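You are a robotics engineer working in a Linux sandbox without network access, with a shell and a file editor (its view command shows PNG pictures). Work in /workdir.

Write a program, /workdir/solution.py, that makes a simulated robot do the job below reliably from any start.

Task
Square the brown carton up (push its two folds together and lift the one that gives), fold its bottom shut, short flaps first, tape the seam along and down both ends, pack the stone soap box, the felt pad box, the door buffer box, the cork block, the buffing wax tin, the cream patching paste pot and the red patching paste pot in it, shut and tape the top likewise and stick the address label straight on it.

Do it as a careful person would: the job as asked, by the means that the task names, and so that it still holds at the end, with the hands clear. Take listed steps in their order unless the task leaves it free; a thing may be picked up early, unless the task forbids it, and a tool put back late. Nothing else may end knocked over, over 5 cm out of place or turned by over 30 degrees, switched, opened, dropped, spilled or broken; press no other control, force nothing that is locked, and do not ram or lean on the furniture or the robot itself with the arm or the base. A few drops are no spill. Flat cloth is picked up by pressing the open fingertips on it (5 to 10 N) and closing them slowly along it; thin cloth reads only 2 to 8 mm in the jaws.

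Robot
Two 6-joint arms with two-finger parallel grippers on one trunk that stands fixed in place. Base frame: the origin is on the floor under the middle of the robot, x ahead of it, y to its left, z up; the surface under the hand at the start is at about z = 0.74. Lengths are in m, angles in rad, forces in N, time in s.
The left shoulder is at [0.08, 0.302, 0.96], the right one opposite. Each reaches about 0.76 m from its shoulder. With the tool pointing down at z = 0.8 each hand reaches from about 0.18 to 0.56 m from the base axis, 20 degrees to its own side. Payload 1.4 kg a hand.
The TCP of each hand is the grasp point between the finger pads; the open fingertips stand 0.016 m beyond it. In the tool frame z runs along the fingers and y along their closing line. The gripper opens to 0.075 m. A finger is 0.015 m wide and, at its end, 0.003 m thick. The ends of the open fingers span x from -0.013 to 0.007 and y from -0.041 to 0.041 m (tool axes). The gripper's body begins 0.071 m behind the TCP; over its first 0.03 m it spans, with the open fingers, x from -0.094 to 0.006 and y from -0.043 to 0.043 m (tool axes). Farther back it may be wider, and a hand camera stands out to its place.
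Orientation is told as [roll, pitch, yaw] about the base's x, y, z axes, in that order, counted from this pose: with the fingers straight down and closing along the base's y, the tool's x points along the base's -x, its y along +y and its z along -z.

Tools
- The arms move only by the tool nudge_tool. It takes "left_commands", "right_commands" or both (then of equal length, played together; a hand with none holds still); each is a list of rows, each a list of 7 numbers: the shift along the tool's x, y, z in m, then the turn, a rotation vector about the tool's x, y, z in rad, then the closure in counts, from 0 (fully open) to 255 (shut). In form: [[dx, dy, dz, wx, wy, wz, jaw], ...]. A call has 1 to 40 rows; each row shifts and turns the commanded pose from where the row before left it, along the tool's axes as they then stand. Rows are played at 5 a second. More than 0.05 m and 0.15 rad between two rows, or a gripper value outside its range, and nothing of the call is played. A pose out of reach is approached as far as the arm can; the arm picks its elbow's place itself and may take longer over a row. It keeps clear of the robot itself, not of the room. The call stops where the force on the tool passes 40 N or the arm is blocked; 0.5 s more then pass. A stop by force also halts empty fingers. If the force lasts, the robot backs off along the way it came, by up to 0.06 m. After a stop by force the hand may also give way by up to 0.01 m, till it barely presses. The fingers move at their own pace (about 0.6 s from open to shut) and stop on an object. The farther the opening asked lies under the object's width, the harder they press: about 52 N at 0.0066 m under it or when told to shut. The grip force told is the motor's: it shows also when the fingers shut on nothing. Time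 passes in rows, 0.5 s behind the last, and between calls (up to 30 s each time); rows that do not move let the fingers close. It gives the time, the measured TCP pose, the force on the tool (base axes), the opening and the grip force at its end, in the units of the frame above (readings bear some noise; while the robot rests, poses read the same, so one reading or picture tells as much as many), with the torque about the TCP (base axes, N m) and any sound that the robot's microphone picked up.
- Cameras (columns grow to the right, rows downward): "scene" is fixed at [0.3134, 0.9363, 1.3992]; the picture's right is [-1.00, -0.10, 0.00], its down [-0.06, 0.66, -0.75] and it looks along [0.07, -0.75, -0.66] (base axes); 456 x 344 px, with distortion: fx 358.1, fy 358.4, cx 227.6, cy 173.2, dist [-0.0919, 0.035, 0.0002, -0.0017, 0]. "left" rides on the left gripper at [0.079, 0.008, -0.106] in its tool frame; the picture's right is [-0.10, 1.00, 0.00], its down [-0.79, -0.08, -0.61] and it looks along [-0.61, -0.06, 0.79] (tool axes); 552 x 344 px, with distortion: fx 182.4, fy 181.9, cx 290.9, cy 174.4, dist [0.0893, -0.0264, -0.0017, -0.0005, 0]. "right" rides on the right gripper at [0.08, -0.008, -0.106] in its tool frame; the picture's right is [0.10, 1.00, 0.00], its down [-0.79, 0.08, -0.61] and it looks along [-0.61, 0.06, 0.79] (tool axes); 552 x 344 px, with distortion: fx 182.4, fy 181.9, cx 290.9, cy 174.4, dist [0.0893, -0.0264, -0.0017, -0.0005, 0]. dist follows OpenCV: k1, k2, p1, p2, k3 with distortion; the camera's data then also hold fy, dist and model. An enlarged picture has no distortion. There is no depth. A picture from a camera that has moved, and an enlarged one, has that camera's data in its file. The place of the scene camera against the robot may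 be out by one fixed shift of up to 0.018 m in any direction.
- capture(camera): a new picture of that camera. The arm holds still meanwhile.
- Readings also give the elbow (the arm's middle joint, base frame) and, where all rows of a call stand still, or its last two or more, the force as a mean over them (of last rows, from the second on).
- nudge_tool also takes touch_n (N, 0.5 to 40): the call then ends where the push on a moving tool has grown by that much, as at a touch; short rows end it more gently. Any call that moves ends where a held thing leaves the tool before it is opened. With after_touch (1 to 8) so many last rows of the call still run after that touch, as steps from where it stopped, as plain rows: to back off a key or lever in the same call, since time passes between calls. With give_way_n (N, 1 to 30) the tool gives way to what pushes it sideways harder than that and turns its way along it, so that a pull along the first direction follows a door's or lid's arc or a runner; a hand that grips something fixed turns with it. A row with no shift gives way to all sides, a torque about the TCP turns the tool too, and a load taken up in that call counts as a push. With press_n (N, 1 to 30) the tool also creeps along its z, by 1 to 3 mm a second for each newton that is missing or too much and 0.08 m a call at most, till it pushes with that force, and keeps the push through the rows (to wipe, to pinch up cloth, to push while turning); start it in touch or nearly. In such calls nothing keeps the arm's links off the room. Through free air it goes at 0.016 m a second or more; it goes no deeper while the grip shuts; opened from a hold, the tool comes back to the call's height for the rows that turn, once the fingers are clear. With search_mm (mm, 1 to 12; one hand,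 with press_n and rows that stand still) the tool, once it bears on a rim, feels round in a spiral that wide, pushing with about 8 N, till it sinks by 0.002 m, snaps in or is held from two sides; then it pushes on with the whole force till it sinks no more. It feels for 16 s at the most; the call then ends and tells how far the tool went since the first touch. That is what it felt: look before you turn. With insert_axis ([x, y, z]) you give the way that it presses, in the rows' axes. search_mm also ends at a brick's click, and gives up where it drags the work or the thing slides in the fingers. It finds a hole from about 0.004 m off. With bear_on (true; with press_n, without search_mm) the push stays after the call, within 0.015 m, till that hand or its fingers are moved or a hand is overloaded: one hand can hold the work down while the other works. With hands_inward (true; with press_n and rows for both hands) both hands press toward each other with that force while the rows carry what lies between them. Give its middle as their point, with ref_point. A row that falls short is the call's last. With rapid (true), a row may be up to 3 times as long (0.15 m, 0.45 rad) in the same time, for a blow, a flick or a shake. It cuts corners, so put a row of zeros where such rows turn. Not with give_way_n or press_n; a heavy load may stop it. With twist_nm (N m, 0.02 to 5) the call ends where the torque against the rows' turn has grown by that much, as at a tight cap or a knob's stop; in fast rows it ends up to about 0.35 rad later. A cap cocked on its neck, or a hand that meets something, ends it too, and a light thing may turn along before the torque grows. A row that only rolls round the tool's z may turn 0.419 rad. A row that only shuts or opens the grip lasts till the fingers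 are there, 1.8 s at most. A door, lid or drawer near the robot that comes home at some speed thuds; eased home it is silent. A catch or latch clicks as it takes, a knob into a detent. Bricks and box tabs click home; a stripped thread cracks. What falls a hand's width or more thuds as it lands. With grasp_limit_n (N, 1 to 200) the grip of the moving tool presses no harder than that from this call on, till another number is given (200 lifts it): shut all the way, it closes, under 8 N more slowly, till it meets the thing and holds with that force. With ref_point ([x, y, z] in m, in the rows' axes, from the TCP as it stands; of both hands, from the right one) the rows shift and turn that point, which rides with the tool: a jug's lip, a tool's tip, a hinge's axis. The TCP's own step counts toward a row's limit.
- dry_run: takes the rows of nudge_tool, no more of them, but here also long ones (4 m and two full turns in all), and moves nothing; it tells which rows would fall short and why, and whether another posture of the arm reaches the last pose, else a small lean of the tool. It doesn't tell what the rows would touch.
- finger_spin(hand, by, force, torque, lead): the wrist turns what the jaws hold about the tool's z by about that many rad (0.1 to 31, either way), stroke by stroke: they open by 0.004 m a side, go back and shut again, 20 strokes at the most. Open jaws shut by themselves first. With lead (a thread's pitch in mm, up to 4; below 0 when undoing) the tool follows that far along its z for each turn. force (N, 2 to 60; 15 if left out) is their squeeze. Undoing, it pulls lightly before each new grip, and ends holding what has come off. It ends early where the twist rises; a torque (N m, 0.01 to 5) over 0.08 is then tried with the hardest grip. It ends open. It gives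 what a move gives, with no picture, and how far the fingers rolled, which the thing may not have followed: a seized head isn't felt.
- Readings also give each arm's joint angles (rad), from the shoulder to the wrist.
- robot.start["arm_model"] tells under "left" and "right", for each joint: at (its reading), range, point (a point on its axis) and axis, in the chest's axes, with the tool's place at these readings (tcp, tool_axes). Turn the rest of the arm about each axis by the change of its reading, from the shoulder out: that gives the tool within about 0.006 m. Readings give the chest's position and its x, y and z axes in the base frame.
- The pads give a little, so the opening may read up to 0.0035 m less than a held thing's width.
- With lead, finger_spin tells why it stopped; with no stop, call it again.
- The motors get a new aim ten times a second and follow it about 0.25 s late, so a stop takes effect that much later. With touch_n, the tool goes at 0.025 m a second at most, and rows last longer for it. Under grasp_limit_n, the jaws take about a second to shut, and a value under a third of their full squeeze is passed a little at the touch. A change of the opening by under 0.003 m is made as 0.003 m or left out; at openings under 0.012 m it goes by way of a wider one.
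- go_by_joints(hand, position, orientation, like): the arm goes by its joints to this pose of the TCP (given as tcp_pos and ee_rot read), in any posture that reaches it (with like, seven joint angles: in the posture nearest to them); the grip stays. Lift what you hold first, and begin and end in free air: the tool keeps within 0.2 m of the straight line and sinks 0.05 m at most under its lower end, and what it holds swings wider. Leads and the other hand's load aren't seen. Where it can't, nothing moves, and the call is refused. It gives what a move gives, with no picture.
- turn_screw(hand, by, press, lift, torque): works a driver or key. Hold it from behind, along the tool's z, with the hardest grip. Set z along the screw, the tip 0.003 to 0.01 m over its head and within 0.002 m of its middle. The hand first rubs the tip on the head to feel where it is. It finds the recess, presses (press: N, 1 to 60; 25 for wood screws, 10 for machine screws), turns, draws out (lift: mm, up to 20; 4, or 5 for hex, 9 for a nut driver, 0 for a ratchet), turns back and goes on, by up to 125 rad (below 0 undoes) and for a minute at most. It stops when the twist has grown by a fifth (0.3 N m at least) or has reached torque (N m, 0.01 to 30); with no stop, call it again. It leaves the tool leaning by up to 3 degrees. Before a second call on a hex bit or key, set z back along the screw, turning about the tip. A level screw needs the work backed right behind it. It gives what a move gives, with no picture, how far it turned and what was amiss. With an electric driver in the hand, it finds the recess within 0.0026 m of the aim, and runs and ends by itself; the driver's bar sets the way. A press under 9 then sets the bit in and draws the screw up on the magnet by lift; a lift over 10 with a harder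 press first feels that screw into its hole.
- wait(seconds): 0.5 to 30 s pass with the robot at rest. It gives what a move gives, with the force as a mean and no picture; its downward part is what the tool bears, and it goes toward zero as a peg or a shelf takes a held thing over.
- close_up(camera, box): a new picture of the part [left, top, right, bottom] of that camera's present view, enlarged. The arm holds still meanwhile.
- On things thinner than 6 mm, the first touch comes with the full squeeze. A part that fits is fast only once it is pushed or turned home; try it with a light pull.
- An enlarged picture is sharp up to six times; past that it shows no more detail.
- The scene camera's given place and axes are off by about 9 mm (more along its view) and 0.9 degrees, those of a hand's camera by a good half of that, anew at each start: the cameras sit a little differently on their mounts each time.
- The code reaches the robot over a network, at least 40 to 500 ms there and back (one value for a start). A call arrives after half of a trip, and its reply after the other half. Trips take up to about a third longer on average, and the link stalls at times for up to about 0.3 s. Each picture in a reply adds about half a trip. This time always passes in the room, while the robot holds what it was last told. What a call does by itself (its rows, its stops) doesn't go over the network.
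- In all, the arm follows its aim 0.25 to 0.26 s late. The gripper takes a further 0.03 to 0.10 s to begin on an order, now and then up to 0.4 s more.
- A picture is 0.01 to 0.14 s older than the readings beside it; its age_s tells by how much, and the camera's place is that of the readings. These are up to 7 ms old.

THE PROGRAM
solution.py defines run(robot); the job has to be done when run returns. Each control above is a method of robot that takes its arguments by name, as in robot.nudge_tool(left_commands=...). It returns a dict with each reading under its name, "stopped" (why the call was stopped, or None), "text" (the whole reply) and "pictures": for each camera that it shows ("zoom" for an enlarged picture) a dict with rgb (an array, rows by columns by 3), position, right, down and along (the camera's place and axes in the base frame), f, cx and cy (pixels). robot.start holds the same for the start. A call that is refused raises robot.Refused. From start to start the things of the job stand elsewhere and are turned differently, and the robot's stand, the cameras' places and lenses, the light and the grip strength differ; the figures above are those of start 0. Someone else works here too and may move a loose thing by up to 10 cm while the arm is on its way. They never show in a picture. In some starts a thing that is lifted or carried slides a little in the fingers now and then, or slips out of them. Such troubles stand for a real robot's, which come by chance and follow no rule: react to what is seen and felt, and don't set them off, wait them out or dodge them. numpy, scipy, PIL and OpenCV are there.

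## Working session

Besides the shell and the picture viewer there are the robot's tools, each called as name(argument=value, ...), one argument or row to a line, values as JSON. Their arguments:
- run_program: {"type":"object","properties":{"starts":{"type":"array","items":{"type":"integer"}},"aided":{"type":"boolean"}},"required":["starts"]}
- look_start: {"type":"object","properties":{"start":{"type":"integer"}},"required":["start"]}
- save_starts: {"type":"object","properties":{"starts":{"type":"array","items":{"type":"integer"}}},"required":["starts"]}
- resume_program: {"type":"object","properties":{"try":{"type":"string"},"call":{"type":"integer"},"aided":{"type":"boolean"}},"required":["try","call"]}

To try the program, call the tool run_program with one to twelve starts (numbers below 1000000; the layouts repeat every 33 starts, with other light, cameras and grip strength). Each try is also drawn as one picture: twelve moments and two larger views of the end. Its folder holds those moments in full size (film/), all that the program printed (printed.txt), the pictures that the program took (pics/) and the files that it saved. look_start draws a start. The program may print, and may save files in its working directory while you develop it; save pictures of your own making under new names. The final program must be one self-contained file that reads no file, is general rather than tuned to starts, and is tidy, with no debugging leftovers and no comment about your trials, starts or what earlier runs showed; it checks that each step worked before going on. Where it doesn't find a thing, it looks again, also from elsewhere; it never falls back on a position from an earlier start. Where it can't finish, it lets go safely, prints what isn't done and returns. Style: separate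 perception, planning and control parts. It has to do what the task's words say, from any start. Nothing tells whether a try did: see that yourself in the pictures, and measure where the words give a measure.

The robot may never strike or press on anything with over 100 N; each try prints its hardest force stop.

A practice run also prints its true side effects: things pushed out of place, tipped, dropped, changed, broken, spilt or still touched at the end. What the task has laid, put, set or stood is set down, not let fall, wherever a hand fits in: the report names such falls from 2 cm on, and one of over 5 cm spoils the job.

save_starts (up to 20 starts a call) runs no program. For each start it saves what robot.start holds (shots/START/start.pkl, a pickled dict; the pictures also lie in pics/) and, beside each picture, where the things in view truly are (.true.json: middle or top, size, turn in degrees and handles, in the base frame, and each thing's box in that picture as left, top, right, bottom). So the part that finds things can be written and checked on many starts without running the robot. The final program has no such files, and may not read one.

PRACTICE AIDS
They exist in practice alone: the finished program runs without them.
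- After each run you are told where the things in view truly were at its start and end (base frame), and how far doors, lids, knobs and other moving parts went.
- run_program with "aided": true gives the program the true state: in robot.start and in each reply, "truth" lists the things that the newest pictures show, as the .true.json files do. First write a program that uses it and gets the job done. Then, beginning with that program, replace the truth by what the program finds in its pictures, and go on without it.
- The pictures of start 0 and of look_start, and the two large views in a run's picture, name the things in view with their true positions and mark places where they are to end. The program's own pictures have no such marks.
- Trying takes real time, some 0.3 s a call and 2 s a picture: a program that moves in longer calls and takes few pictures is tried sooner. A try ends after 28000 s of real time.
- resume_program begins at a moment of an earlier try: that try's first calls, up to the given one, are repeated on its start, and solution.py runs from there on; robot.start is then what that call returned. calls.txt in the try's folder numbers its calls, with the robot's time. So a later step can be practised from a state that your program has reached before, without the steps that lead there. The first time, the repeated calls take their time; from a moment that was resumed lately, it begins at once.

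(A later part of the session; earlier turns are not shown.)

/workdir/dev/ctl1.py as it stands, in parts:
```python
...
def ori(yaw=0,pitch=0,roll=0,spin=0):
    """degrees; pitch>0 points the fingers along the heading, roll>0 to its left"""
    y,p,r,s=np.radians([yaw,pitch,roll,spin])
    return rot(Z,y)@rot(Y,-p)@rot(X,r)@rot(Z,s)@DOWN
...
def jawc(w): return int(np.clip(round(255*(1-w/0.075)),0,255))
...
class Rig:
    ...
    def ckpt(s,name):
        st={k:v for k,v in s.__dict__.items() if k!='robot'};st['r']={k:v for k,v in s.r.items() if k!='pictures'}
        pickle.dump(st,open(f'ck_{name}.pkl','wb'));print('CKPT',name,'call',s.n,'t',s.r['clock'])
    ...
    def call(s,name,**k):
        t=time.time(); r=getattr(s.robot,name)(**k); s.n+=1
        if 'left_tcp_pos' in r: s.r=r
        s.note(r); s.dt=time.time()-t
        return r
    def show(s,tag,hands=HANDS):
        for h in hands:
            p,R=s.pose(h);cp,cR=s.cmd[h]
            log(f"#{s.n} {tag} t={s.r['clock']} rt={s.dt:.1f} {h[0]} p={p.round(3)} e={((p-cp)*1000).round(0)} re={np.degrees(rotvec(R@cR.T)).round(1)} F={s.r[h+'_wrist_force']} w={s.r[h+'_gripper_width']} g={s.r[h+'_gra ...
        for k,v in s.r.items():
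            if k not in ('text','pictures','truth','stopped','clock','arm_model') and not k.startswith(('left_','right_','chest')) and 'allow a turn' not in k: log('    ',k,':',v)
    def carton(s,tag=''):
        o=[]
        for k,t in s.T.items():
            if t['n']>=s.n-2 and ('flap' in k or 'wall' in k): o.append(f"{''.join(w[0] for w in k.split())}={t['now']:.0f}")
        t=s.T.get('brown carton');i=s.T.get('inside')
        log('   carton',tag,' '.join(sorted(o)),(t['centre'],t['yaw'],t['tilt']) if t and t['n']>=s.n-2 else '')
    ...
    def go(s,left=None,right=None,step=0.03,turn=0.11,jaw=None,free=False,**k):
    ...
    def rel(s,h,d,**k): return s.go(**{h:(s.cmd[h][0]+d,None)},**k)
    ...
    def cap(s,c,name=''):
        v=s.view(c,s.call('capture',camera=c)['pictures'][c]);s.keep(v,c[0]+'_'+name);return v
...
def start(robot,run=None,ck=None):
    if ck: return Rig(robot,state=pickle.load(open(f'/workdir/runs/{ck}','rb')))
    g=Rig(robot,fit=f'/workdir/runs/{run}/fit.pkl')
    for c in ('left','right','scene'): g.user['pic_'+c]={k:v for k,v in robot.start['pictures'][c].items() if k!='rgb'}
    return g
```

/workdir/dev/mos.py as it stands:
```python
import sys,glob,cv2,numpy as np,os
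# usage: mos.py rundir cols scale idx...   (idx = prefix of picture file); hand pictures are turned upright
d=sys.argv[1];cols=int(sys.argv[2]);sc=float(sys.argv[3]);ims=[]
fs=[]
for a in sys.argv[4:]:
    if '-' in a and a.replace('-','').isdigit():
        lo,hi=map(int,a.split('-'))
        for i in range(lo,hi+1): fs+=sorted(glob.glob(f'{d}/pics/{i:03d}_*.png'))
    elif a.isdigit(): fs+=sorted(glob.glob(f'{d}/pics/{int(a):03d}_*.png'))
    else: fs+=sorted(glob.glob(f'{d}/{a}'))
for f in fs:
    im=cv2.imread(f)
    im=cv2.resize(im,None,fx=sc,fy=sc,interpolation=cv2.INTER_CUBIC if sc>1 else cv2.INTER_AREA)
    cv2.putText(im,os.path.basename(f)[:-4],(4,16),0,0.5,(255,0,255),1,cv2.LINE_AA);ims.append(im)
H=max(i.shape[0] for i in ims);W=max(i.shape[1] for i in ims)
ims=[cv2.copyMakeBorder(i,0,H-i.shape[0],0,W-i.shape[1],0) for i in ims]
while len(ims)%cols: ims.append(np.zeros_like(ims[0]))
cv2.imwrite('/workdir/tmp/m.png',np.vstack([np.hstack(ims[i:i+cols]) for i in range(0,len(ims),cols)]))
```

View /workdir/tmp/m.png

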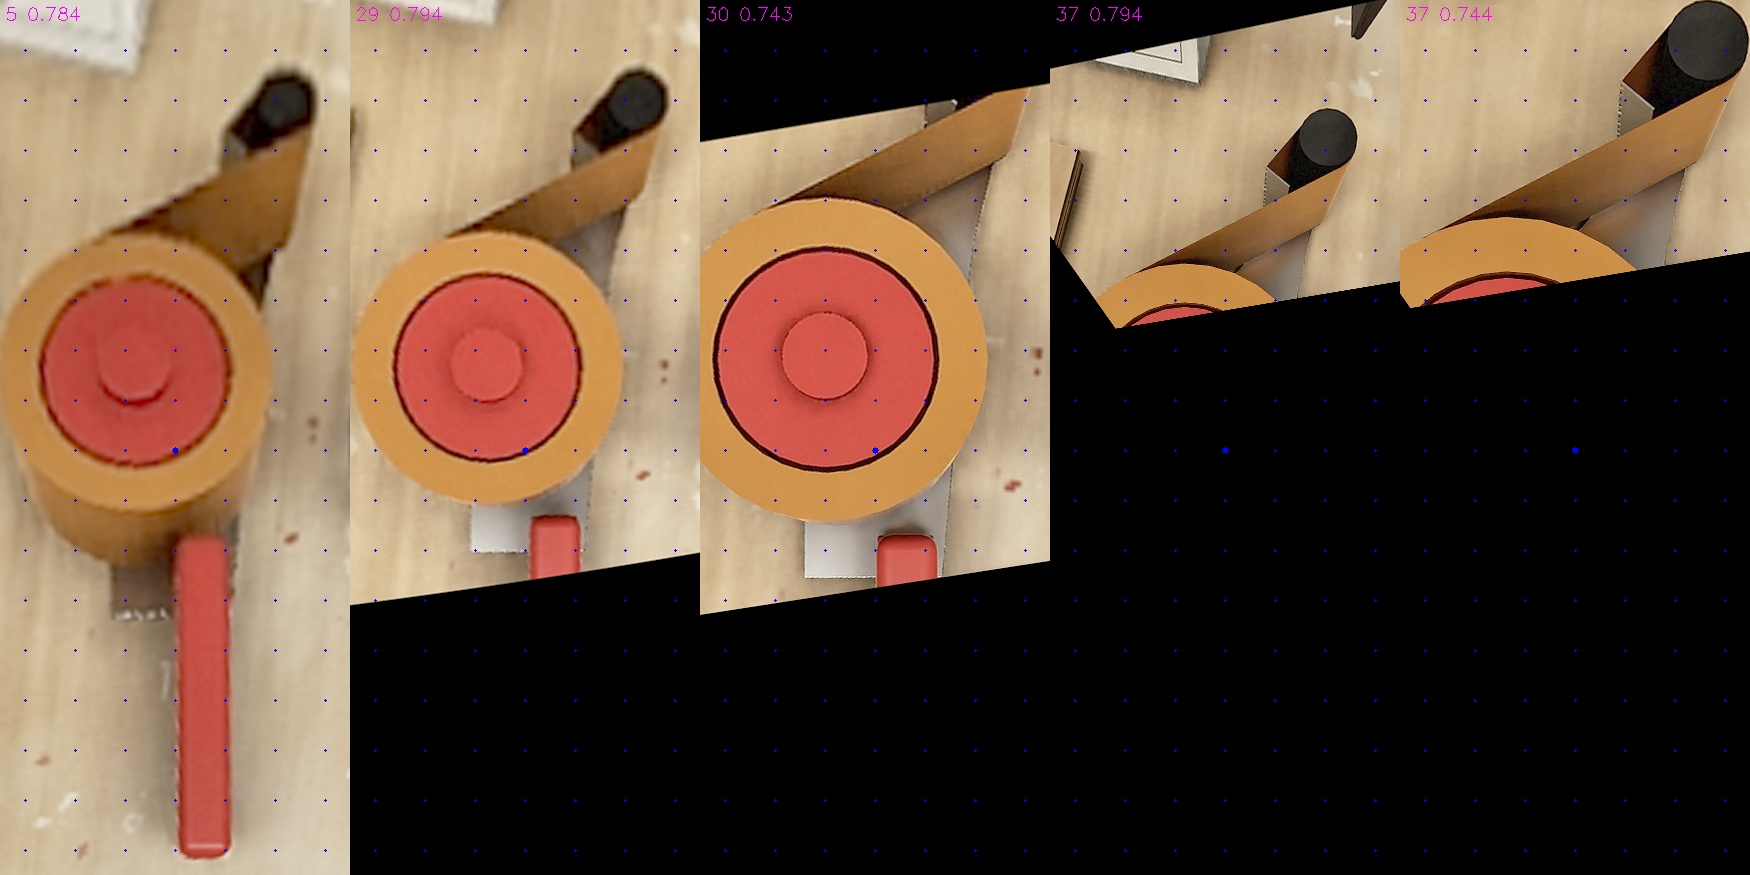

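```bash
cd /workdir; cat > solution.py <<'E'
import sys; sys.path.insert(0,'/workdir/dev')
from ctl1 import *
def frame(g):
    t=g.T['brown carton'];c=np.array(t['centre']);c[2]=0.74;a=t['yaw']+90
    return c,a,rot(Z,np.radians(a))@Y,rot(Z,np.radians(a))@X
tip=lambda p,R:(p-R@[0,0,0.016],R)
def run(robot):
    g=start(robot,'005_start9')
    c,a,l,f=frame(g)
    def two(c,a,z):
        l=rot(Z,np.radians(a))@Y
        return dict(left=tip(c+l*.07+Z*z,ori(a,0,-15)),right=tip(c-l*.17+Z*z,ori(a,0,15)))
    g.go(**two(c,a,.08),jaw=255,free=True)
    g.go(**two(c,a,.025),free=True);g.show('near')
    g.go(**two(c,a,0.002),step=.01);g.show('press')
    c2=np.array([0.47,0.015,0.74])
    g.go(**two(c2,0,0.002),step=.01);g.show('drag');g.carton()
    g.go(**two(c2,0,0.06))
    c,a,l,f=frame(g)
    RL=ori(a,0,-25);RR=ori(a,0,25)
    w=0.035
    tipR=lambda p,R:(p-R@[0,-w/2-.002,0.016],R)
    pl=c+l*0.125;pr=c-l*0.275
    g.go(left=tip(pl+Z*.05,RL),right=tipR(pr+Z*.05,RR),jaw={'left':255,'right':jawc(w)},free=True)
    g.go(left=tip(pl+Z*.015,RL),right=tipR(pr+Z*.015,RR),free=True);g.show('near')
    for z in (0.005,0,-0.005):
        g.go(left=tip(pl+Z*z,RL),right=tipR(pr+Z*z,RR));g.show(f'z{z}')
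    g.ckpt('down')
    hinge=c-l*0.11
    g.go(left=tip(c+l*.108-Z*.006,RL),right=tipR(c-l*.25+Z*-0.003,RR),step=.004);g.show(f'push');g.carton()
    g.cap('right');g.cap('left')
    for an in (5,10,20,35,50,65,80,90,100):
        an_=np.radians(an)
        g.go(right=tipR(hinge+(-l*np.cos(an_)+Z*np.sin(an_))*0.138,RR),step=.008);g.show(f'a{an}');g.carton()
        if an in (20,50,90): g.cap('left');g.cap('scene')
    g.ckpt('up')
    g.rel('right',-l*0.1+Z*.02,step=.01);g.show('away');g.cap('scene');g.carton()
    g.call('wait',seconds=3);g.carton()
E
```

```text
(no output)
```

run_program(
  starts=[9],
  aided=true,
)

```text
start 9: the program ran to its end; ended at 49 s after 39 calls; force stops 0; side effects: none; picture: runs/008_start9/film.png
truly, at the start (base frame, m): brown carton middle [0.498, -0.03, 0.742], turned -98.0 degrees; stone soap box middle [0.429, 0.272, 0.754], turned -140.0 degrees; brown carton inside top [0.454, -0.024, 0.818], turned -98.0 degrees; felt pad box middle [0.559, 0.254, 0.756], turned 136.0 degrees; door buffer box middle [0.51, 0.42, 0.752], turned 135.0 degrees; cork block middle [0.682, 0.232, 0.753], turned 36.0 degrees; buffing wax tin middle [0.374, 0.162, 0.755], turned 38.0 degrees; patching paste pot middle [0.417, 0.404, 0.76], turned 57.0 degrees; patching paste pot middle [0.702, 0.341, 0.76], turned -101.0 degrees; address label middle [0.611, -0.557, 0.815], turned -79.0 degrees; brown carton front bottom flap middle [0.41, -0.018, 0.742], turned to 0.0 degrees (shut 90.0, open 0.0); brown carton back bottom flap middle [0.389, -0.166, 0.751], turned to 0.0 degrees (shut 90.0, open 0.0); brown carton left bottom flap middle [0.419, 0.016, 0.748], turned to 0.0 degrees (shut 90.0, open 0.0);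 brown carton back wall middle [0.477, -0.179, 0.751], turned to 178.0 degrees (shut 90.0, open 0.0); brown carton left wall middle [0.503, 0.005, 0.748], turned to 2.0 degrees (shut 90.0, open 0.0); brown carton right wall middle [0.472, -0.214, 0.744], turned to 2.0 degrees (shut 90.0, open 0.0)
truly, at the end (base frame, m): brown carton middle [0.475, 0.002, 0.742], turned -91.0 degrees; stone soap box middle [0.429, 0.272, 0.754], turned -140.0 degrees; brown carton inside top [0.43, 0.003, 0.818], turned -91.0 degrees; felt pad box middle [0.559, 0.254, 0.756], turned 136.0 degrees; door buffer box middle [0.51, 0.42, 0.752], turned 135.0 degrees; cork block middle [0.682, 0.232, 0.753], turned 36.0 degrees; buffing wax tin middle [0.374, 0.162, 0.755], turned 38.0 degrees; patching paste pot middle [0.417, 0.404, 0.76], turned 57.0 degrees; patching paste pot middle [0.702, 0.341, 0.76], turned -101.0 degrees; address label middle [0.611, -0.557, 0.815], turned -79.0 degrees; brown carton left wall middle [0.476, 0.037, 0.748], turned to 2.0 degrees (shut 90.0, open 0.0); brown carton left bottom flap middle [0.391, 0.039, 0.748], turned to 0.0 degrees (shut 90.0, open 0.0); brown carton left top flap middle [0.561, 0.035, 0.748], turned to 0.0 degrees (shut 90.0, open 0.0); brown carton front bottom flap middle [0.386, 0.004, 0.742], turned to 0.1 degrees (shut 90.0, open 0.0); brown carton back wall middle [0.471, -0.148, 0.751], turned to 178.0 degrees (shut 90.0, open 0.0); brown carton front top flap middle [0.564, 0.0, 0.742], turned to 0.0 degrees (shut 90.0, open 0.0)
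truly, parts that move: brown carton front bottom flap turns from 90 (shut) to 0 (open) degrees: 0 at the start, 0 to 0.1 on the way, 0.1 at the end; brown carton back bottom flap turns from 90 (shut) to 0 (open) degrees: 0 at the start, 0 to 0 on the way, 0 at the end; brown carton left bottom flap turns from 90 (shut) to 0 (open) degrees: 0 at the start, 0 to 0 on the way, 0 at the end; brown carton back wall turns from 90 (shut) to 0 (open) degrees: 178 at the start, 178 to 178 on the way, 178 at the end; brown carton left wall turns from 90 (shut) to 0 (open) degrees: 2 at the start, 2 to 2 on the way, 2 at the end; brown carton right wall turns from 90 (shut) to 0 (open) degrees: 2 at the start, 2 to 2 on the way, 2 at the end; brown carton back top flap turns from 90 (shut) to 0 (open) degrees: 0 at the start, 0 to 0 on the way, 0 at the end; brown carton left top flap turns from 90 (shut) to 0 (open) degrees: 0 at the start, 0 to 0 on the way, 0 at the end
CKPT down call 18 t 24.6
CKPT up call 36 t 42.6
```

```bash
cd /workdir; d=$(ls -d runs/* | tail -1); cut -c1-150 $d/log.txt; python3 dev/mos.py $d 3 1.1 'v/*.png'
```

```text
  !! limit left 0 [0.   0.   0.   0.09 0.   0.  ]
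  !! limit left 1 [0.   0.   0.   0.09 0.   0.  ]
  !! limit left 0 [ 0.    0.   -0.13  0.21  0.    0.  ]
  !! limit left 1 [ 0.    0.   -0.13  0.21  0.    0.  ]
#6 near t=10.1 rt=1.6 l p=[0.503 0.046 0.772] e=[-6.  3. -8.] re=[-0.1  0.2 -0.3] F=[2.2, -1.3, -2.0] w=0.0 g=39.1
#6 near t=10.1 rt=1.6 r p=[ 0.476 -0.202  0.78 ] e=[ 2.  0. -1.] re=[ 0.2 -0.5 -0.2] F=[-3.2, -0.3, -0.4] w=0.0 g=39.5
#7 press t=11.5 rt=2.3 l p=[0.514 0.04  0.77 ] e=[ 6. -4. 13.] re=[-1.5 -2.6 -0.4] F=[3.4, -1.0, 1.6] w=0.0 g=39.3
#7 press t=11.5 rt=2.3 r p=[ 0.474 -0.201  0.768] e=[ 1.  1. 10.] re=[ 1.3  0.  -0.4] F=[1.3, -0.9, 7.0] w=0.0 g=39.0
#8 drag t=13.5 rt=4.3 l p=[0.486 0.075 0.772] e=[ 16. -14.  14.] re=[-2.7 -2.1  0. ] F=[2.8, -2.1, 0.9] w=0.0 g=39.2
#8 drag t=13.5 rt=4.3 r p=[ 0.475 -0.163  0.769] e=[ 5. -4. 11.] re=[ 0.3 -1.3 -0.2] F=[-8.0, -3.6, 4.4] w=0.0 g=39.3
   carton  bbf=0 btf=0 bw=178 lbf=0 ltf=0 lw=2 rw=2 ([0.474, -0.001, 0.742], -90.0, 0)
#15 near t=21.6 rt=1.4 l p=[0.474 0.131 0.768] e=[-1. -0. -1.] re=[-0.   0.3  0. ] F=[-2.1, 0.8, -0.4] w=0.0 g=38.8
#15 near t=21.6 rt=1.4 r p=[ 0.473 -0.26   0.78 ] e=[-2.  4.  2.] re=[0.2 0.3 0.2] F=[0.1, -0.2, 5.7] w=0.0347 g=0.0
#16 z0.005 t=22.6 rt=1.5 l p=[0.476 0.131 0.761] e=[ 1. -1.  1.] re=[-0.  -0.1  0. ] F=[-1.8, 0.2, 2.5] w=0.0 g=39.2
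#16 z0.005 t=22.6 rt=1.5 r p=[ 0.475 -0.259  0.777] e=[-0.  5.  9.] re=[ 0.5 -0.1  0.3] F=[-1.3, -0.3, 9.4] w=0.0345 g=0.0
#17 z0 t=23.6 rt=2.2 l p=[0.477 0.13  0.759] e=[ 2. -1.  4.] re=[-0.2 -0.3  0. ] F=[-2.2, 1.7, 4.9] w=0.0 g=39.1
#17 z0 t=23.6 rt=2.2 r p=[ 0.475 -0.259  0.776] e=[-0.  5. 14.] re=[ 0.5 -0.1  0.3] F=[-2.7, -0.3, 10.7] w=0.0345 g=0.1
#18 z-0.005 t=24.6 rt=1.8 l p=[0.477 0.13  0.758] e=[ 2. -1.  9.] re=[-0.2 -0.3  0. ] F=[-0.8, 0.8, 5.6] w=0.0 g=39.4
#18 z-0.005 t=24.6 rt=1.8 r p=[ 0.475 -0.259  0.776] e=[-0.  5. 19.] re=[ 0.5 -0.1  0.3] F=[-3.8, -0.3, 12.9] w=0.0345 g=0.0
#19 push t=26.8 rt=3.3 l p=[0.478 0.126 0.759] e=[ 3. 11. 10.] re=[0.7 0.2 1. ] F=[-9.1, 6.1, 6.1] w=0.0 g=39.0
#19 push t=26.8 rt=3.3 r p=[ 0.484 -0.239  0.768] e=[9. 0. 9.] re=[ 0.3 -2.4  0.1] F=[0.7, 0.2, 4.0] w=0.035 g=0.1
   carton  bbf=0 bw=178 lbf=0 ltf=0 lw=2 rw=2 ([0.475, 0.0, 0.742], -90.0, 0)
#22 a5 t=28.4 rt=2.6 l p=[0.478 0.125 0.759] e=[ 3. 11. 10.] re=[0.7 0.2 1. ] F=[-8.5, 5.6, 6.2] w=0.0 g=39.8
#22 a5 t=28.4 rt=2.6 r p=[ 0.48  -0.237  0.772] e=[ 5. -0. -3.] re=[ 0.  -0.9  0. ] F=[-5.0, -0.3, -2.2] w=0.035 g=0.5
   carton  bw=178 lbf=0 lw=2 rbf=0 rtf=0 rw=2 ([0.475, 0.0, 0.742], -91.0, 0)
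#23 a10 t=29.6 rt=3.3 l p=[0.478 0.125 0.758] e=[ 3. 10. 10.] re=[0.7 0.2 0.9] F=[-8.1, 5.6, 5.9] w=0.0 g=39.2
#23 a10 t=29.6 rt=3.3 r p=[ 0.476 -0.236  0.773] e=[  1.  -1. -13.] re=[-0.   0.1  0.2] F=[1.2, -0.6, -2.9] w=0.035 g=0.2
   carton  bw=178 lbf=0 lw=2 rbf=0 rtf=0 rw=2 ([0.475, 0.002, 0.742], -91.0, 0)
#24 a20 t=31.2 rt=2.3 l p=[0.478 0.125 0.758] e=[ 3. 10. 10.] re=[0.7 0.2 0.9] F=[-8.0, 5.6, 6.5] w=0.0 g=39.2
#24 a20 t=31.2 rt=2.3 r p=[ 0.477 -0.23   0.797] e=[  2.  -1. -13.] re=[-0.1  0.1 -0.1] F=[-1.1, 0.2, -4.3] w=0.035 g=0.0
   carton  bw=178 lbf=0 lw=2 rbf=0 rtf=0 rw=2 ([0.475, 0.002, 0.742], -91.0, 0)
#27 a35 t=33.3 rt=2.4 l p=[0.478 0.125 0.759] e=[ 3. 10. 10.] re=[0.7 0.2 0.9] F=[-7.8, 5.9, 6.8] w=0.0 g=39.2
#27 a35 t=33.3 rt=2.4 r p=[ 0.477 -0.213  0.829] e=[  2.  -1. -13.] re=[-0.1  0.4  0. ] F=[0.1, -0.8, -2.9] w=0.035 g=0.1
   carton  bw=178 lbf=0 lw=2 rbf=0 rtf=0 rw=2 ([0.475, 0.002, 0.742], -91.0, 0)
#28 a50 t=35.1 rt=1.9 l p=[0.478 0.125 0.759] e=[ 3. 10. 10.] re=[0.7 0.2 0.9] F=[-8.1, 5.4, 8.1] w=0.0 g=39.5
#28 a50 t=35.1 rt=1.9 r p=[ 0.477 -0.186  0.855] e=[  2.   1. -13.] re=[-0.1  0.2  0.4] F=[0.2, -0.5, -2.9] w=0.035 g=0.1
   carton  bw=178 lbf=0 ltf=0 lw=2 rbf=0 rtf=0 rw=2 ([0.475, 0.002, 0.742], -91.0, 0)
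#31 a65 t=37.3 rt=1.9 l p=[0.478 0.125 0.759] e=[ 3. 10. 10.] re=[0.7 0.2 1. ] F=[-7.2, 5.5, 6.8] w=0.0 g=39.4
#31 a65 t=37.3 rt=1.9 r p=[ 0.478 -0.157  0.874] e=[  3.   0. -14.] re=[-0.   0.3  0.2] F=[0.0, 0.2, -2.7] w=0.035 g=0.0
   carton  bbf=0 bw=178 lbf=0 ltf=0 lw=2 rbf=0 rw=2 ([0.475, 0.002, 0.742], -91.0, 0)
#32 a80 t=39.1 rt=2.1 l p=[0.478 0.125 0.759] e=[ 3. 10. 10.] re=[0.7 0.2 1. ] F=[-7.5, 6.0, 6.8] w=0.0 g=39.1
#32 a80 t=39.1 rt=2.1 r p=[ 0.478 -0.122  0.888] e=[  3.   1. -11.] re=[ 0.1 -0.1  0. ] F=[-6.4, -0.5, -1.3] w=0.035 g=0.2
   carton  bbf=0 bw=178 fbf=0 lbf=0 ltf=0 lw=2 rbf=0 rw=2 ([0.475, 0.002, 0.742], -91.0, 0)
#33 a90 t=40.7 rt=1.8 l p=[0.478 0.125 0.759] e=[ 3. 10. 10.] re=[0.7 0.2 1. ] F=[-7.3, 4.9, 7.0] w=0.0 g=39.2
#33 a90 t=40.7 rt=1.8 r p=[ 0.478 -0.098  0.897] e=[ 3.  2. -3.] re=[ 0.1 -0.8  0. ] F=[-11.3, -2.9, -1.6] w=0.035 g=0.1
   carton  bbf=0 bw=178 fbf=0 lbf=0 ltf=0 lw=2 rw=2 ([0.475, 0.002, 0.742], -91.0, 0)
#36 a100 t=42.6 rt=2.0 l p=[0.478 0.125 0.759] e=[ 3. 10. 10.] re=[0.7 0.2 1. ] F=[-6.5, 4.6, 6.5] w=0.0 g=39.4
#36 a100 t=42.6 rt=2.0 r p=[ 0.479 -0.073  0.895] e=[ 4.  2. -3.] re=[ 0.2 -1.1 -0. ] F=[-8.9, -2.7, -0.8] w=0.035 g=0.0
   carton  bbf=0 bw=178 fbf=0 lbf=0 ltf=0 lw=2 rw=2 ([0.475, 0.002, 0.742], -91.0, 0)
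#37 away t=45.6 rt=4.0 l p=[0.478 0.125 0.758] e=[ 3. 10. 10.] re=[0.8 0.2 1. ] F=[-6.7, 5.9, 6.2] w=0.0 g=39.7
#37 away t=45.6 rt=4.0 r p=[ 0.477 -0.176  0.904] e=[  2.  -1. -15.] re=[-0.5  0.7  0.1] F=[-0.5, -0.9, -3.5] w=0.035 g=0.0
   carton  bbf=0 bw=178 fbf=0 lbf=0 ltf=0 lw=2 rw=2 ([0.475, 0.002, 0.742], -91.0, 0)
   carton  bw=178 fbf=0 lbf=0 ltf=0 lw=2 rw=2 ([0.475, 0.002, 0.742], -91.0, 0)
```

View /workdir/tmp/m.png

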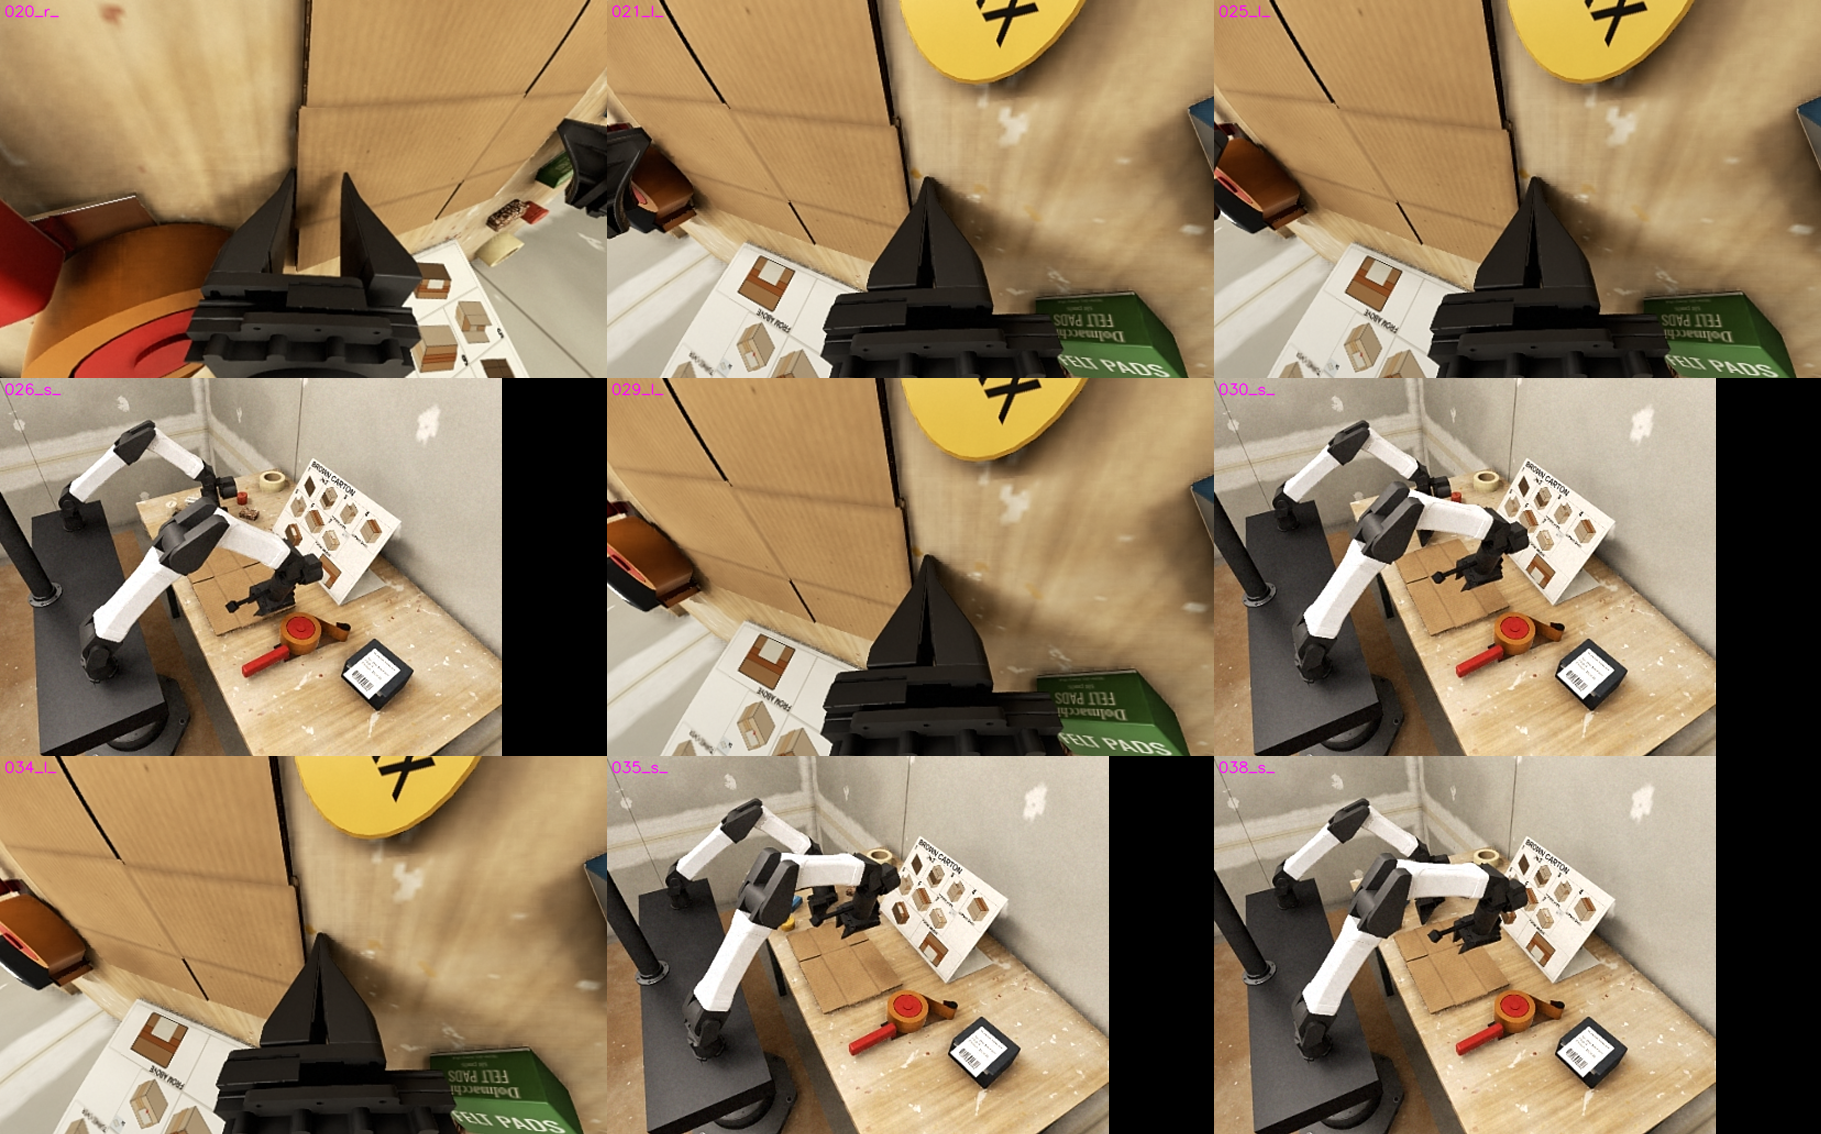

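```bash
cd /workdir; cat >> dev/ctl1.py <<'E'
def frame(g):
    t=g.T['brown carton'];c=np.array(t['centre']);c[2]=0.74;a=t['yaw']+90
    return c,a,rot(Z,np.radians(a))@Y,rot(Z,np.radians(a))@X
tip=lambda p,R:(p-R@[0,0,0.016],R)
E
cat > solution.py <<'E'
import sys; sys.path.insert(0,'/workdir/dev')
from ctl1 import *
def run(robot):
    g=start(robot,ck='008_start9/ck_down.pkl')
    g.bias['right']*=0
    c,a,l,f=frame(g)
    RL=ori(a,0,-25);RR=ori(a,0,25)
    w=0.035
    tipR=lambda p,R:(p-R@[0,-w/2-.002,0.016],R)
    g.go(right=tipR(c-l*.255+Z*0.0,RR),step=.004);g.show('touch');g.carton()
    g.go(right=tipR(c-l*.225+Z*0.0,RR),step=.004);g.show(f'push');g.carton()
    g.cap('right');g.cap('left')
    c,a,l,f=frame(g)
    hinge=c-l*0.11
    for an in (5,10,15,20,35,50,65,80,90,100):
        an_=np.radians(an)
        g.go(right=tipR(hinge+(-l*np.cos(an_)+Z*np.sin(an_))*0.148+l*np.interp(an,[10,50],[.022,.008]),RR),step=.008);g.show(f'a{an}',['right']);g.carton()
        if an in (20,50,90): g.cap('left');g.cap('scene')
    g.ckpt('up')
    g.rel('right',-l*0.1+Z*.02,step=.01);g.show('away');g.cap('scene');g.carton()
    g.call('wait',seconds=3);g.carton()
E
```

```text
(no output)
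```

resume_program(
  try="runs/008_start9",
  call=18,
  aided=true,
)

```text
start 9: the program ran to its end; ended at 53 s after 23 calls; force stops 0; side effects: none; picture: runs/009_start9/film.png
truly, at the start (base frame, m): brown carton middle [0.498, -0.03, 0.742], turned -98.0 degrees; stone soap box middle [0.429, 0.272, 0.754], turned -140.0 degrees; brown carton inside top [0.454, -0.024, 0.818], turned -98.0 degrees; felt pad box middle [0.559, 0.254, 0.756], turned 136.0 degrees; door buffer box middle [0.51, 0.42, 0.752], turned 135.0 degrees; cork block middle [0.682, 0.232, 0.753], turned 36.0 degrees; buffing wax tin middle [0.374, 0.162, 0.755], turned 38.0 degrees; patching paste pot middle [0.417, 0.404, 0.76], turned 57.0 degrees; patching paste pot middle [0.702, 0.341, 0.76], turned -101.0 degrees; address label middle [0.611, -0.557, 0.815], turned -79.0 degrees; brown carton front bottom flap middle [0.41, -0.018, 0.742], turned to 0.0 degrees (shut 90.0, open 0.0); brown carton back bottom flap middle [0.389, -0.166, 0.751], turned to 0.0 degrees (shut 90.0, open 0.0); brown carton left bottom flap middle [0.419, 0.016, 0.748], turned to 0.0 degrees (shut 90.0, open 0.0); brown carton back wall middle [0.477, -0.179, 0.751], turned to 178.0 degrees (shut 90.0, open 0.0); brown carton left wall middle [0.503, 0.005, 0.748], turned to 2.0 degrees (shut 90.0, open 0.0); brown carton right wall middle [0.472, -0.214, 0.744], turned to 2.0 degrees (shut 90.0, open 0.0)
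truly, at the end (base frame, m): stone soap box middle [0.429, 0.272, 0.754], turned -140.0 degrees; brown carton inside top [0.429, 0.019, 0.818], turned -93.0 degrees; felt pad box middle [0.559, 0.254, 0.756], turned 136.0 degrees; door buffer box middle [0.51, 0.42, 0.752], turned 135.0 degrees; cork block middle [0.682, 0.232, 0.753], turned 36.0 degrees; buffing wax tin middle [0.375, 0.163, 0.755], turned 38.0 degrees; patching paste pot middle [0.417, 0.404, 0.76], turned 57.0 degrees; patching paste pot middle [0.702, 0.341, 0.76], turned -101.0 degrees; address label middle [0.611, -0.557, 0.815], turned -79.0 degrees; brown carton left wall middle [0.477, 0.067, 0.789], turned to 35.9 degrees (shut 90.0, open 0.0); brown carton back wall middle [0.467, -0.104, 0.834], turned to 144.1 degrees (shut 90.0, open 0.0); brown carton left bottom flap middle [0.392, 0.072, 0.789], turned to 0.0 degrees (shut 90.0, open 0.0); brown carton left top flap middle [0.562, 0.062, 0.789], turned to 0.0 degrees (shut 90.0, open 0.0); brown carton back bottom flap middle [0.378, -0.099, 0.834], turned to 0.0 degrees (shut 90.0, open 0.0); brown carton right wall middle [0.464, -0.155, 0.786], turned to 35.9 degrees (shut 90.0, open 0.0); brown carton back top flap middle [0.556, -0.109, 0.834], turned to 0.0 degrees (shut 90.0, open 0.0)
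truly, parts that move: brown carton front bottom flap turns from 90 (shut) to 0 (open) degrees: 0 at the start, 0 to 0 on the way, 0 at the end; brown carton back bottom flap turns from 90 (shut) to 0 (open) degrees: 0 at the start, 0 to 0 on the way, 0 at the end; brown carton left bottom flap turns from 90 (shut) to 0 (open) degrees: 0 at the start, 0 to 0 on the way, 0 at the end; brown carton back wall turns from 90 (shut) to 0 (open) degrees: 178 at the start, 87.1 to 178 on the way, 144.1 at the end; brown carton left wall turns from 90 (shut) to 0 (open) degrees: 2 at the start, 2 to 92.9 on the way, 35.9 at the end; brown carton right wall turns from 90 (shut) to 0 (open) degrees: 2 at the start, 2 to 92.9 on the way, 35.9 at the end; brown carton back top flap turns from 90 (shut) to 0 (open) degrees: 0 at the start, 0 to 0 on the way, 0 at the end; brown carton left top flap turns from 90 (shut) to 0 (open) degrees: 0 at the start, 0 to 0 on the way, 0 at the end
CKPT up call 38 t 45.9
```

```bash
cd /workdir; d=$(ls -d runs/* | tail -1); cut -c1-150 $d/log.txt; python3 dev/mos.py $d 3 1.0 'v/*.png'
```

```text
#19 touch t=26.6 rt=3.0 l p=[0.477 0.13  0.758] e=[ 2. -1.  9.] re=[-0.3 -0.3  0. ] F=[0.0, 2.3, 5.6] w=0.0 g=39.5
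#19 touch t=26.6 rt=3.0 r p=[ 0.478 -0.244  0.772] e=[ 3.  0. 10.] re=[ 0.1 -0.8 -0. ] F=[1.5, -0.7, 2.0] w=0.035 g=0.1
   carton  bbf=0 bw=178 lbf=0 ltf=0 lw=2 rw=2 ([0.475, 0.0, 0.742], -90.0, 0)
#20 push t=29.0 rt=3.8 l p=[0.477 0.13  0.759] e=[ 2. -1.  9.] re=[-0.4 -0.3  0. ] F=[-0.1, 1.6, 5.8] w=0.0 g=39.2
#20 push t=29.0 rt=3.8 r p=[ 0.476 -0.217  0.766] e=[ 1. -3.  3.] re=[-0.3 -0.6 -0.1] F=[5.4, -1.4, -0.1] w=0.0352 g=0.5
   carton  bbf=0 bw=178 lbf=0 ltf=0 lw=2 rw=2 ([0.477, 0.019, 0.746], -92.0, 2)
#23 a5 t=30.8 rt=2.3 r p=[ 0.47  -0.216  0.766] e=[  1. -11. -10.] re=[-1.8 -0.1 -0.2] F=[9.2, -3.1, -3.3] w=0.0352 g=1.3
   carton  bw=178 lbf=0 lw=2 rbf=0 rtf=0 rw=2 ([0.475, 0.019, 0.746], -93.0, 2)
#24 a10 t=32.0 rt=1.8 r p=[ 0.468 -0.216  0.779] e=[ -1. -12.  -9.] re=[-2.3  0.8 -0.3] F=[-0.8, -2.7, -4.0] w=0.0352 g=1.2
   carton  bw=178 lbf=0 lw=2 rbf=0 rtf=0 rw=2 ([0.475, 0.019, 0.75], -93.0, 0)
#25 a15 t=33.2 rt=1.9 r p=[ 0.468 -0.215  0.791] e=[ -1. -12. -10.] re=[-2.3  0.5 -0.3] F=[-1.2, -2.7, -3.7] w=0.0352 g=0.8
   carton  bw=178 lbf=0 lw=2 rbf=0 rtf=0 rw=2 ([0.475, 0.019, 0.753], -93.0, 2)
#26 a20 t=34.4 rt=1.7 r p=[ 0.469 -0.214  0.804] e=[ -0. -14.  -9.] re=[-2.4  0.4 -0.4] F=[-0.5, -3.6, -3.2] w=0.0352 g=1.4
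   carton  bw=178 lbf=0 lw=2 rbf=0 rtf=0 rw=2 ([0.475, 0.02, 0.757], -93.0, 4)
#29 a35 t=36.5 rt=4.2 r p=[ 0.47  -0.208  0.837] e=[  1. -20. -10.] re=[-3.7  0.4 -0.5] F=[-0.7, -4.8, -4.0] w=0.0354 g=1.8
   carton  bw=178 lbf=0 lw=2 rbf=0 rtf=0 rw=2 ([0.475, 0.021, 0.767], -93.0, 9)
#30 a50 t=38.4 rt=3.9 r p=[ 0.473 -0.2    0.865] e=[  3. -33. -11.] re=[-5.9  0.1 -0.9] F=[-0.1, -8.2, -2.7] w=0.0357 g=2.9
   carton  bw=178 lbf=0 lw=2 rbf=0 rtf=0 rw=2 ([0.476, 0.023, 0.776], -92.0, 14)
#33 a65 t=40.5 rt=2.8 r p=[ 0.475 -0.189  0.881] e=[  4. -54. -16.] re=[-10.3   0.2  -1.5] F=[-3.1, -11.9, 0.3] w=0.0359 g=5.2
   carton  bw=168 lbf=0 lw=12 rbf=0 rtf=0 rw=12 ([0.477, 0.024, 0.773], -92.0, 13)
#34 a80 t=42.3 rt=3.1 r p=[ 0.477 -0.112  0.908] e=[  4. -14.  -1.] re=[-3.4 -0.7 -0.7] F=[-10.2, -5.4, -2.9] w=0.0352 g=0.6
   carton  bw=106 lbf=0 ltf=0 lw=74 rbf=0 rtf=0 rw=74 ([0.477, 0.02, 0.746], -92.0, 2)
#35 a90 t=43.9 rt=2.5 r p=[ 0.477 -0.083  0.916] e=[  3. -11.   5.] re=[-2.7 -1.  -0.9] F=[-10.7, -4.9, 0.3] w=0.0352 g=0.4
   carton  bw=95 lbf=0 ltf=0 lw=85 rbf=0 rtf=0 rw=85 ([0.477, 0.019, 0.747], -92.0, 3)
#38 a100 t=45.9 rt=3.1 r p=[ 0.477 -0.065  0.917] e=[  2. -18.   9.] re=[-2.4 -0.7 -1.2] F=[-10.7, -8.6, 0.3] w=0.0352 g=1.1
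   carton  bbf=0 bw=87 lbf=0 ltf=0 lw=93 rbf=0 rw=93 ([0.477, 0.018, 0.747], -92.0, 3)
#39 away t=48.9 rt=5.7 l p=[0.477 0.132 0.758] e=[ 2. -0.  9.] re=[-0.9 -0.   0.3] F=[-1.9, 3.3, 5.3] w=0.0 g=39.4
#39 away t=48.9 rt=5.7 r p=[ 0.469 -0.147  0.922] e=[-1. -1. -6.] re=[-0.4  0.8 -0.1] F=[8.0, 0.2, 0.1] w=0.035 g=0.0
   carton  bbf=0 btf=0 bw=144 lbf=0 ltf=0 lw=36 rbf=0 rw=36 ([0.474, 0.017, 0.742], -93.0, 0)
   carton  bbf=0 btf=0 bw=144 lbf=0 ltf=0 lw=36 rw=36 ([0.474, 0.017, 0.742], -93.0, 0)
```

View /workdir/tmp/m.png

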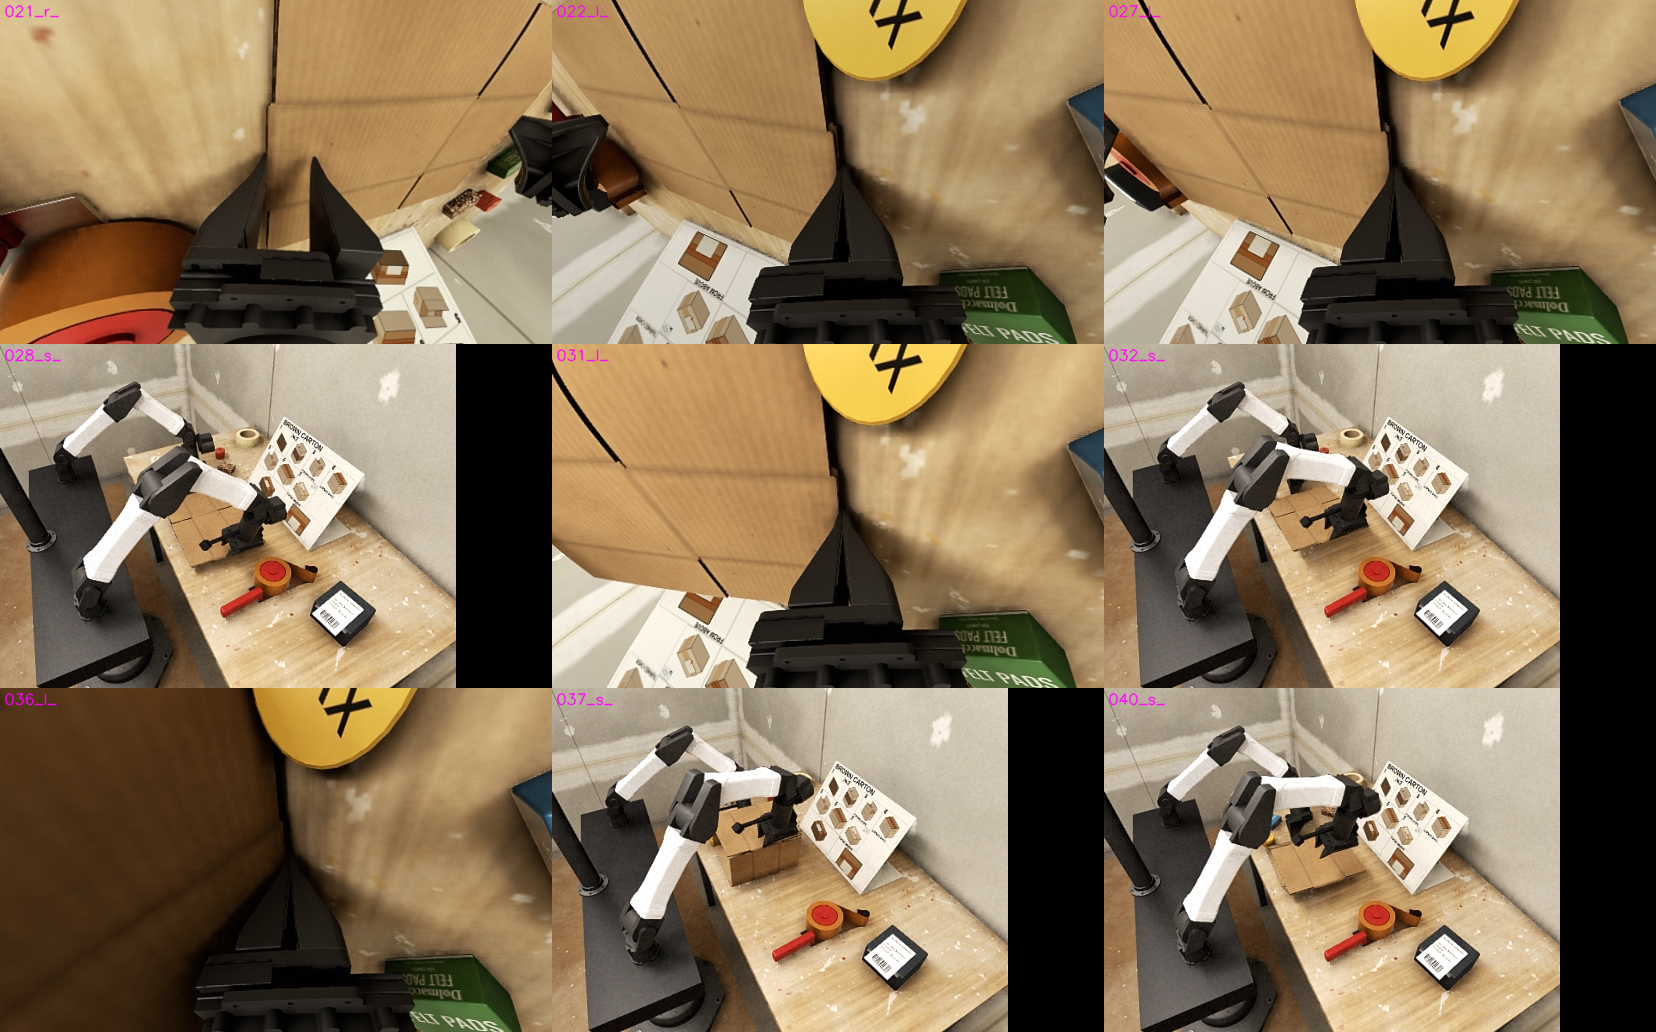

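```bash
cd /workdir; tail -5 runs/009_start9/calls.txt; cat > solution.py <<'E'
import sys; sys.path.insert(0,'/workdir/dev')
from ctl1 import *
def run(robot):
    g=start(robot,ck='009_start9/ck_up.pkl')
    c,a,l,f=frame(g)
    RL=ori(a,0,-25);RR=ori(a,0,25)
    w=0.035
    hinge=c-l*0.11
    p0=g.cmd['right'][0]
    def arc(an,dr=0):
        an_=np.radians(an);e=-l*np.cos(an_)+Z*np.sin(an_)
        return (hinge+e*(0.15+dr)+Z*0.018+l*0.012,RR)
    g.call('wait',seconds=15);g.carton('held')
    for an in (75,60,45,30):
        g.go(right=arc(an,0.005),step=.01);g.show(f'a{an}',['right']);g.carton()
    for an in (45,60,75,90):
        g.go(right=arc(an,-0.008),step=.01);g.show(f'a{an}',['right']);g.carton()
    g.go(left=([0.42,0.3,0.92],ori(-20,10,-45)),step=.02);g.show('left away');g.carton()
    for an in (100,110,120,130):
        g.go(right=arc(an,-0.012),step=.01);g.show(f'a{an}',['right']);g.carton()
    g.cap('left');g.cap('scene')
    g.ckpt('130')
    for an in (120,105,90,75,60):
        g.go(right=arc(an,0.004),step=.01);g.show(f'a{an}',['right']);g.carton()
    g.cap('left');g.cap('scene')
    g.call('wait',seconds=5);g.carton()
E
```

```text
37 44.2 s capture
38 45.9 s nudge_tool
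39 48.9 s nudge_tool
40 49.0 s capture
41 52.6 s wait
```

resume_program(
  try="runs/009_start9",
  call=38,
  aided=true,
)

```text
start 9: the program ran to its end; ended at 100 s after 24 calls; force stops 0; side effects: none; picture: runs/010_start9/film.png
truly, at the start (base frame, m): brown carton middle [0.498, -0.03, 0.742], turned -98.0 degrees; stone soap box middle [0.429, 0.272, 0.754], turned -140.0 degrees; brown carton inside top [0.454, -0.024, 0.818], turned -98.0 degrees; felt pad box middle [0.559, 0.254, 0.756], turned 136.0 degrees; door buffer box middle [0.51, 0.42, 0.752], turned 135.0 degrees; cork block middle [0.682, 0.232, 0.753], turned 36.0 degrees; buffing wax tin middle [0.374, 0.162, 0.755], turned 38.0 degrees; patching paste pot middle [0.417, 0.404, 0.76], turned 57.0 degrees; patching paste pot middle [0.702, 0.341, 0.76], turned -101.0 degrees; address label middle [0.611, -0.557, 0.815], turned -79.0 degrees; brown carton front bottom flap middle [0.41, -0.018, 0.742], turned to 0.0 degrees (shut 90.0, open 0.0); brown carton back bottom flap middle [0.389, -0.166, 0.751], turned to 0.0 degrees (shut 90.0, open 0.0); brown carton left bottom flap middle [0.419, 0.016, 0.748], turned to 0.0 degrees (shut 90.0, open 0.0); brown carton back wall middle [0.477, -0.179, 0.751], turned to 178.0 degrees (shut 90.0, open 0.0); brown carton left wall middle [0.503, 0.005, 0.748], turned to 2.0 degrees (shut 90.0, open 0.0); brown carton right wall middle [0.472, -0.214, 0.744], turned to 2.0 degrees (shut 90.0, open 0.0)
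truly, at the end (base frame, m): brown carton middle [0.478, 0.024, 0.742], turned -92.0 degrees; stone soap box middle [0.429, 0.272, 0.754], turned -140.0 degrees; felt pad box middle [0.559, 0.254, 0.756], turned 136.0 degrees; door buffer box middle [0.51, 0.42, 0.752], turned 135.0 degrees; cork block middle [0.682, 0.232, 0.753], turned 36.0 degrees; buffing wax tin middle [0.375, 0.186, 0.755], turned 34.0 degrees; patching paste pot middle [0.417, 0.404, 0.76], turned 57.0 degrees; patching paste pot middle [0.702, 0.341, 0.76], turned -101.0 degrees; address label middle [0.611, -0.557, 0.815], turned -79.0 degrees; brown carton right wall middle [0.473, -0.125, 0.808], turned to 60.1 degrees (shut 90.0, open 0.0); brown carton right bottom flap middle [0.388, -0.122, 0.808], turned to 0.0 degrees (shut 90.0, open 0.0); brown carton back wall middle [0.475, -0.051, 0.876], turned to 119.9 degrees (shut 90.0, open 0.0); brown carton right top flap middle [0.557, -0.128, 0.808], turned to -0.0 degrees (shut 90.0, open 0.0); brown carton back bottom flap middle [0.386, -0.048, 0.876], turned to 0.0 degrees (shut 90.0, open 0.0); brown carton back top flap middle [0.564, -0.054, 0.876], turned to 0.0 degrees (shut 90.0, open 0.0); brown carton left bottom flap middle [0.395, 0.1, 0.809], turned to 1.4 degrees (shut 90.0, open 0.0)
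truly, parts that move: brown carton front bottom flap turns from 90 (shut) to 0 (open) degrees: 0 at the start, 0 to 0 on the way, 0 at the end; brown carton back bottom flap turns from 90 (shut) to 0 (open) degrees: 0 at the start, 0 to 0 on the way, 0 at the end; brown carton left bottom flap turns from 90 (shut) to 0 (open) degrees: 0 at the start, 0 to 1.4 on the way, 1.4 at the end; brown carton back wall turns from 90 (shut) to 0 (open) degrees: 178 at the start, 53.3 to 178 on the way, 119.9 at the end; brown carton left wall turns from 90 (shut) to 0 (open) degrees: 2 at the start, 2 to 94.9 on the way, 85.9 at the end; brown carton right wall turns from 90 (shut) to 0 (open) degrees: 2 at the start, 2 to 126.7 on the way, 60.1 at the end; brown carton right bottom flap turns from 90 (shut) to 0 (open) degrees: 0 at the start, 0 to 0 on the way, 0 at the end; brown carton right top flap turns from 90 (shut) to 0 (open) degrees: 0 at the start, 0 to 0 on the way, -0 at the end
CKPT 130 call 54 t 85.2
```

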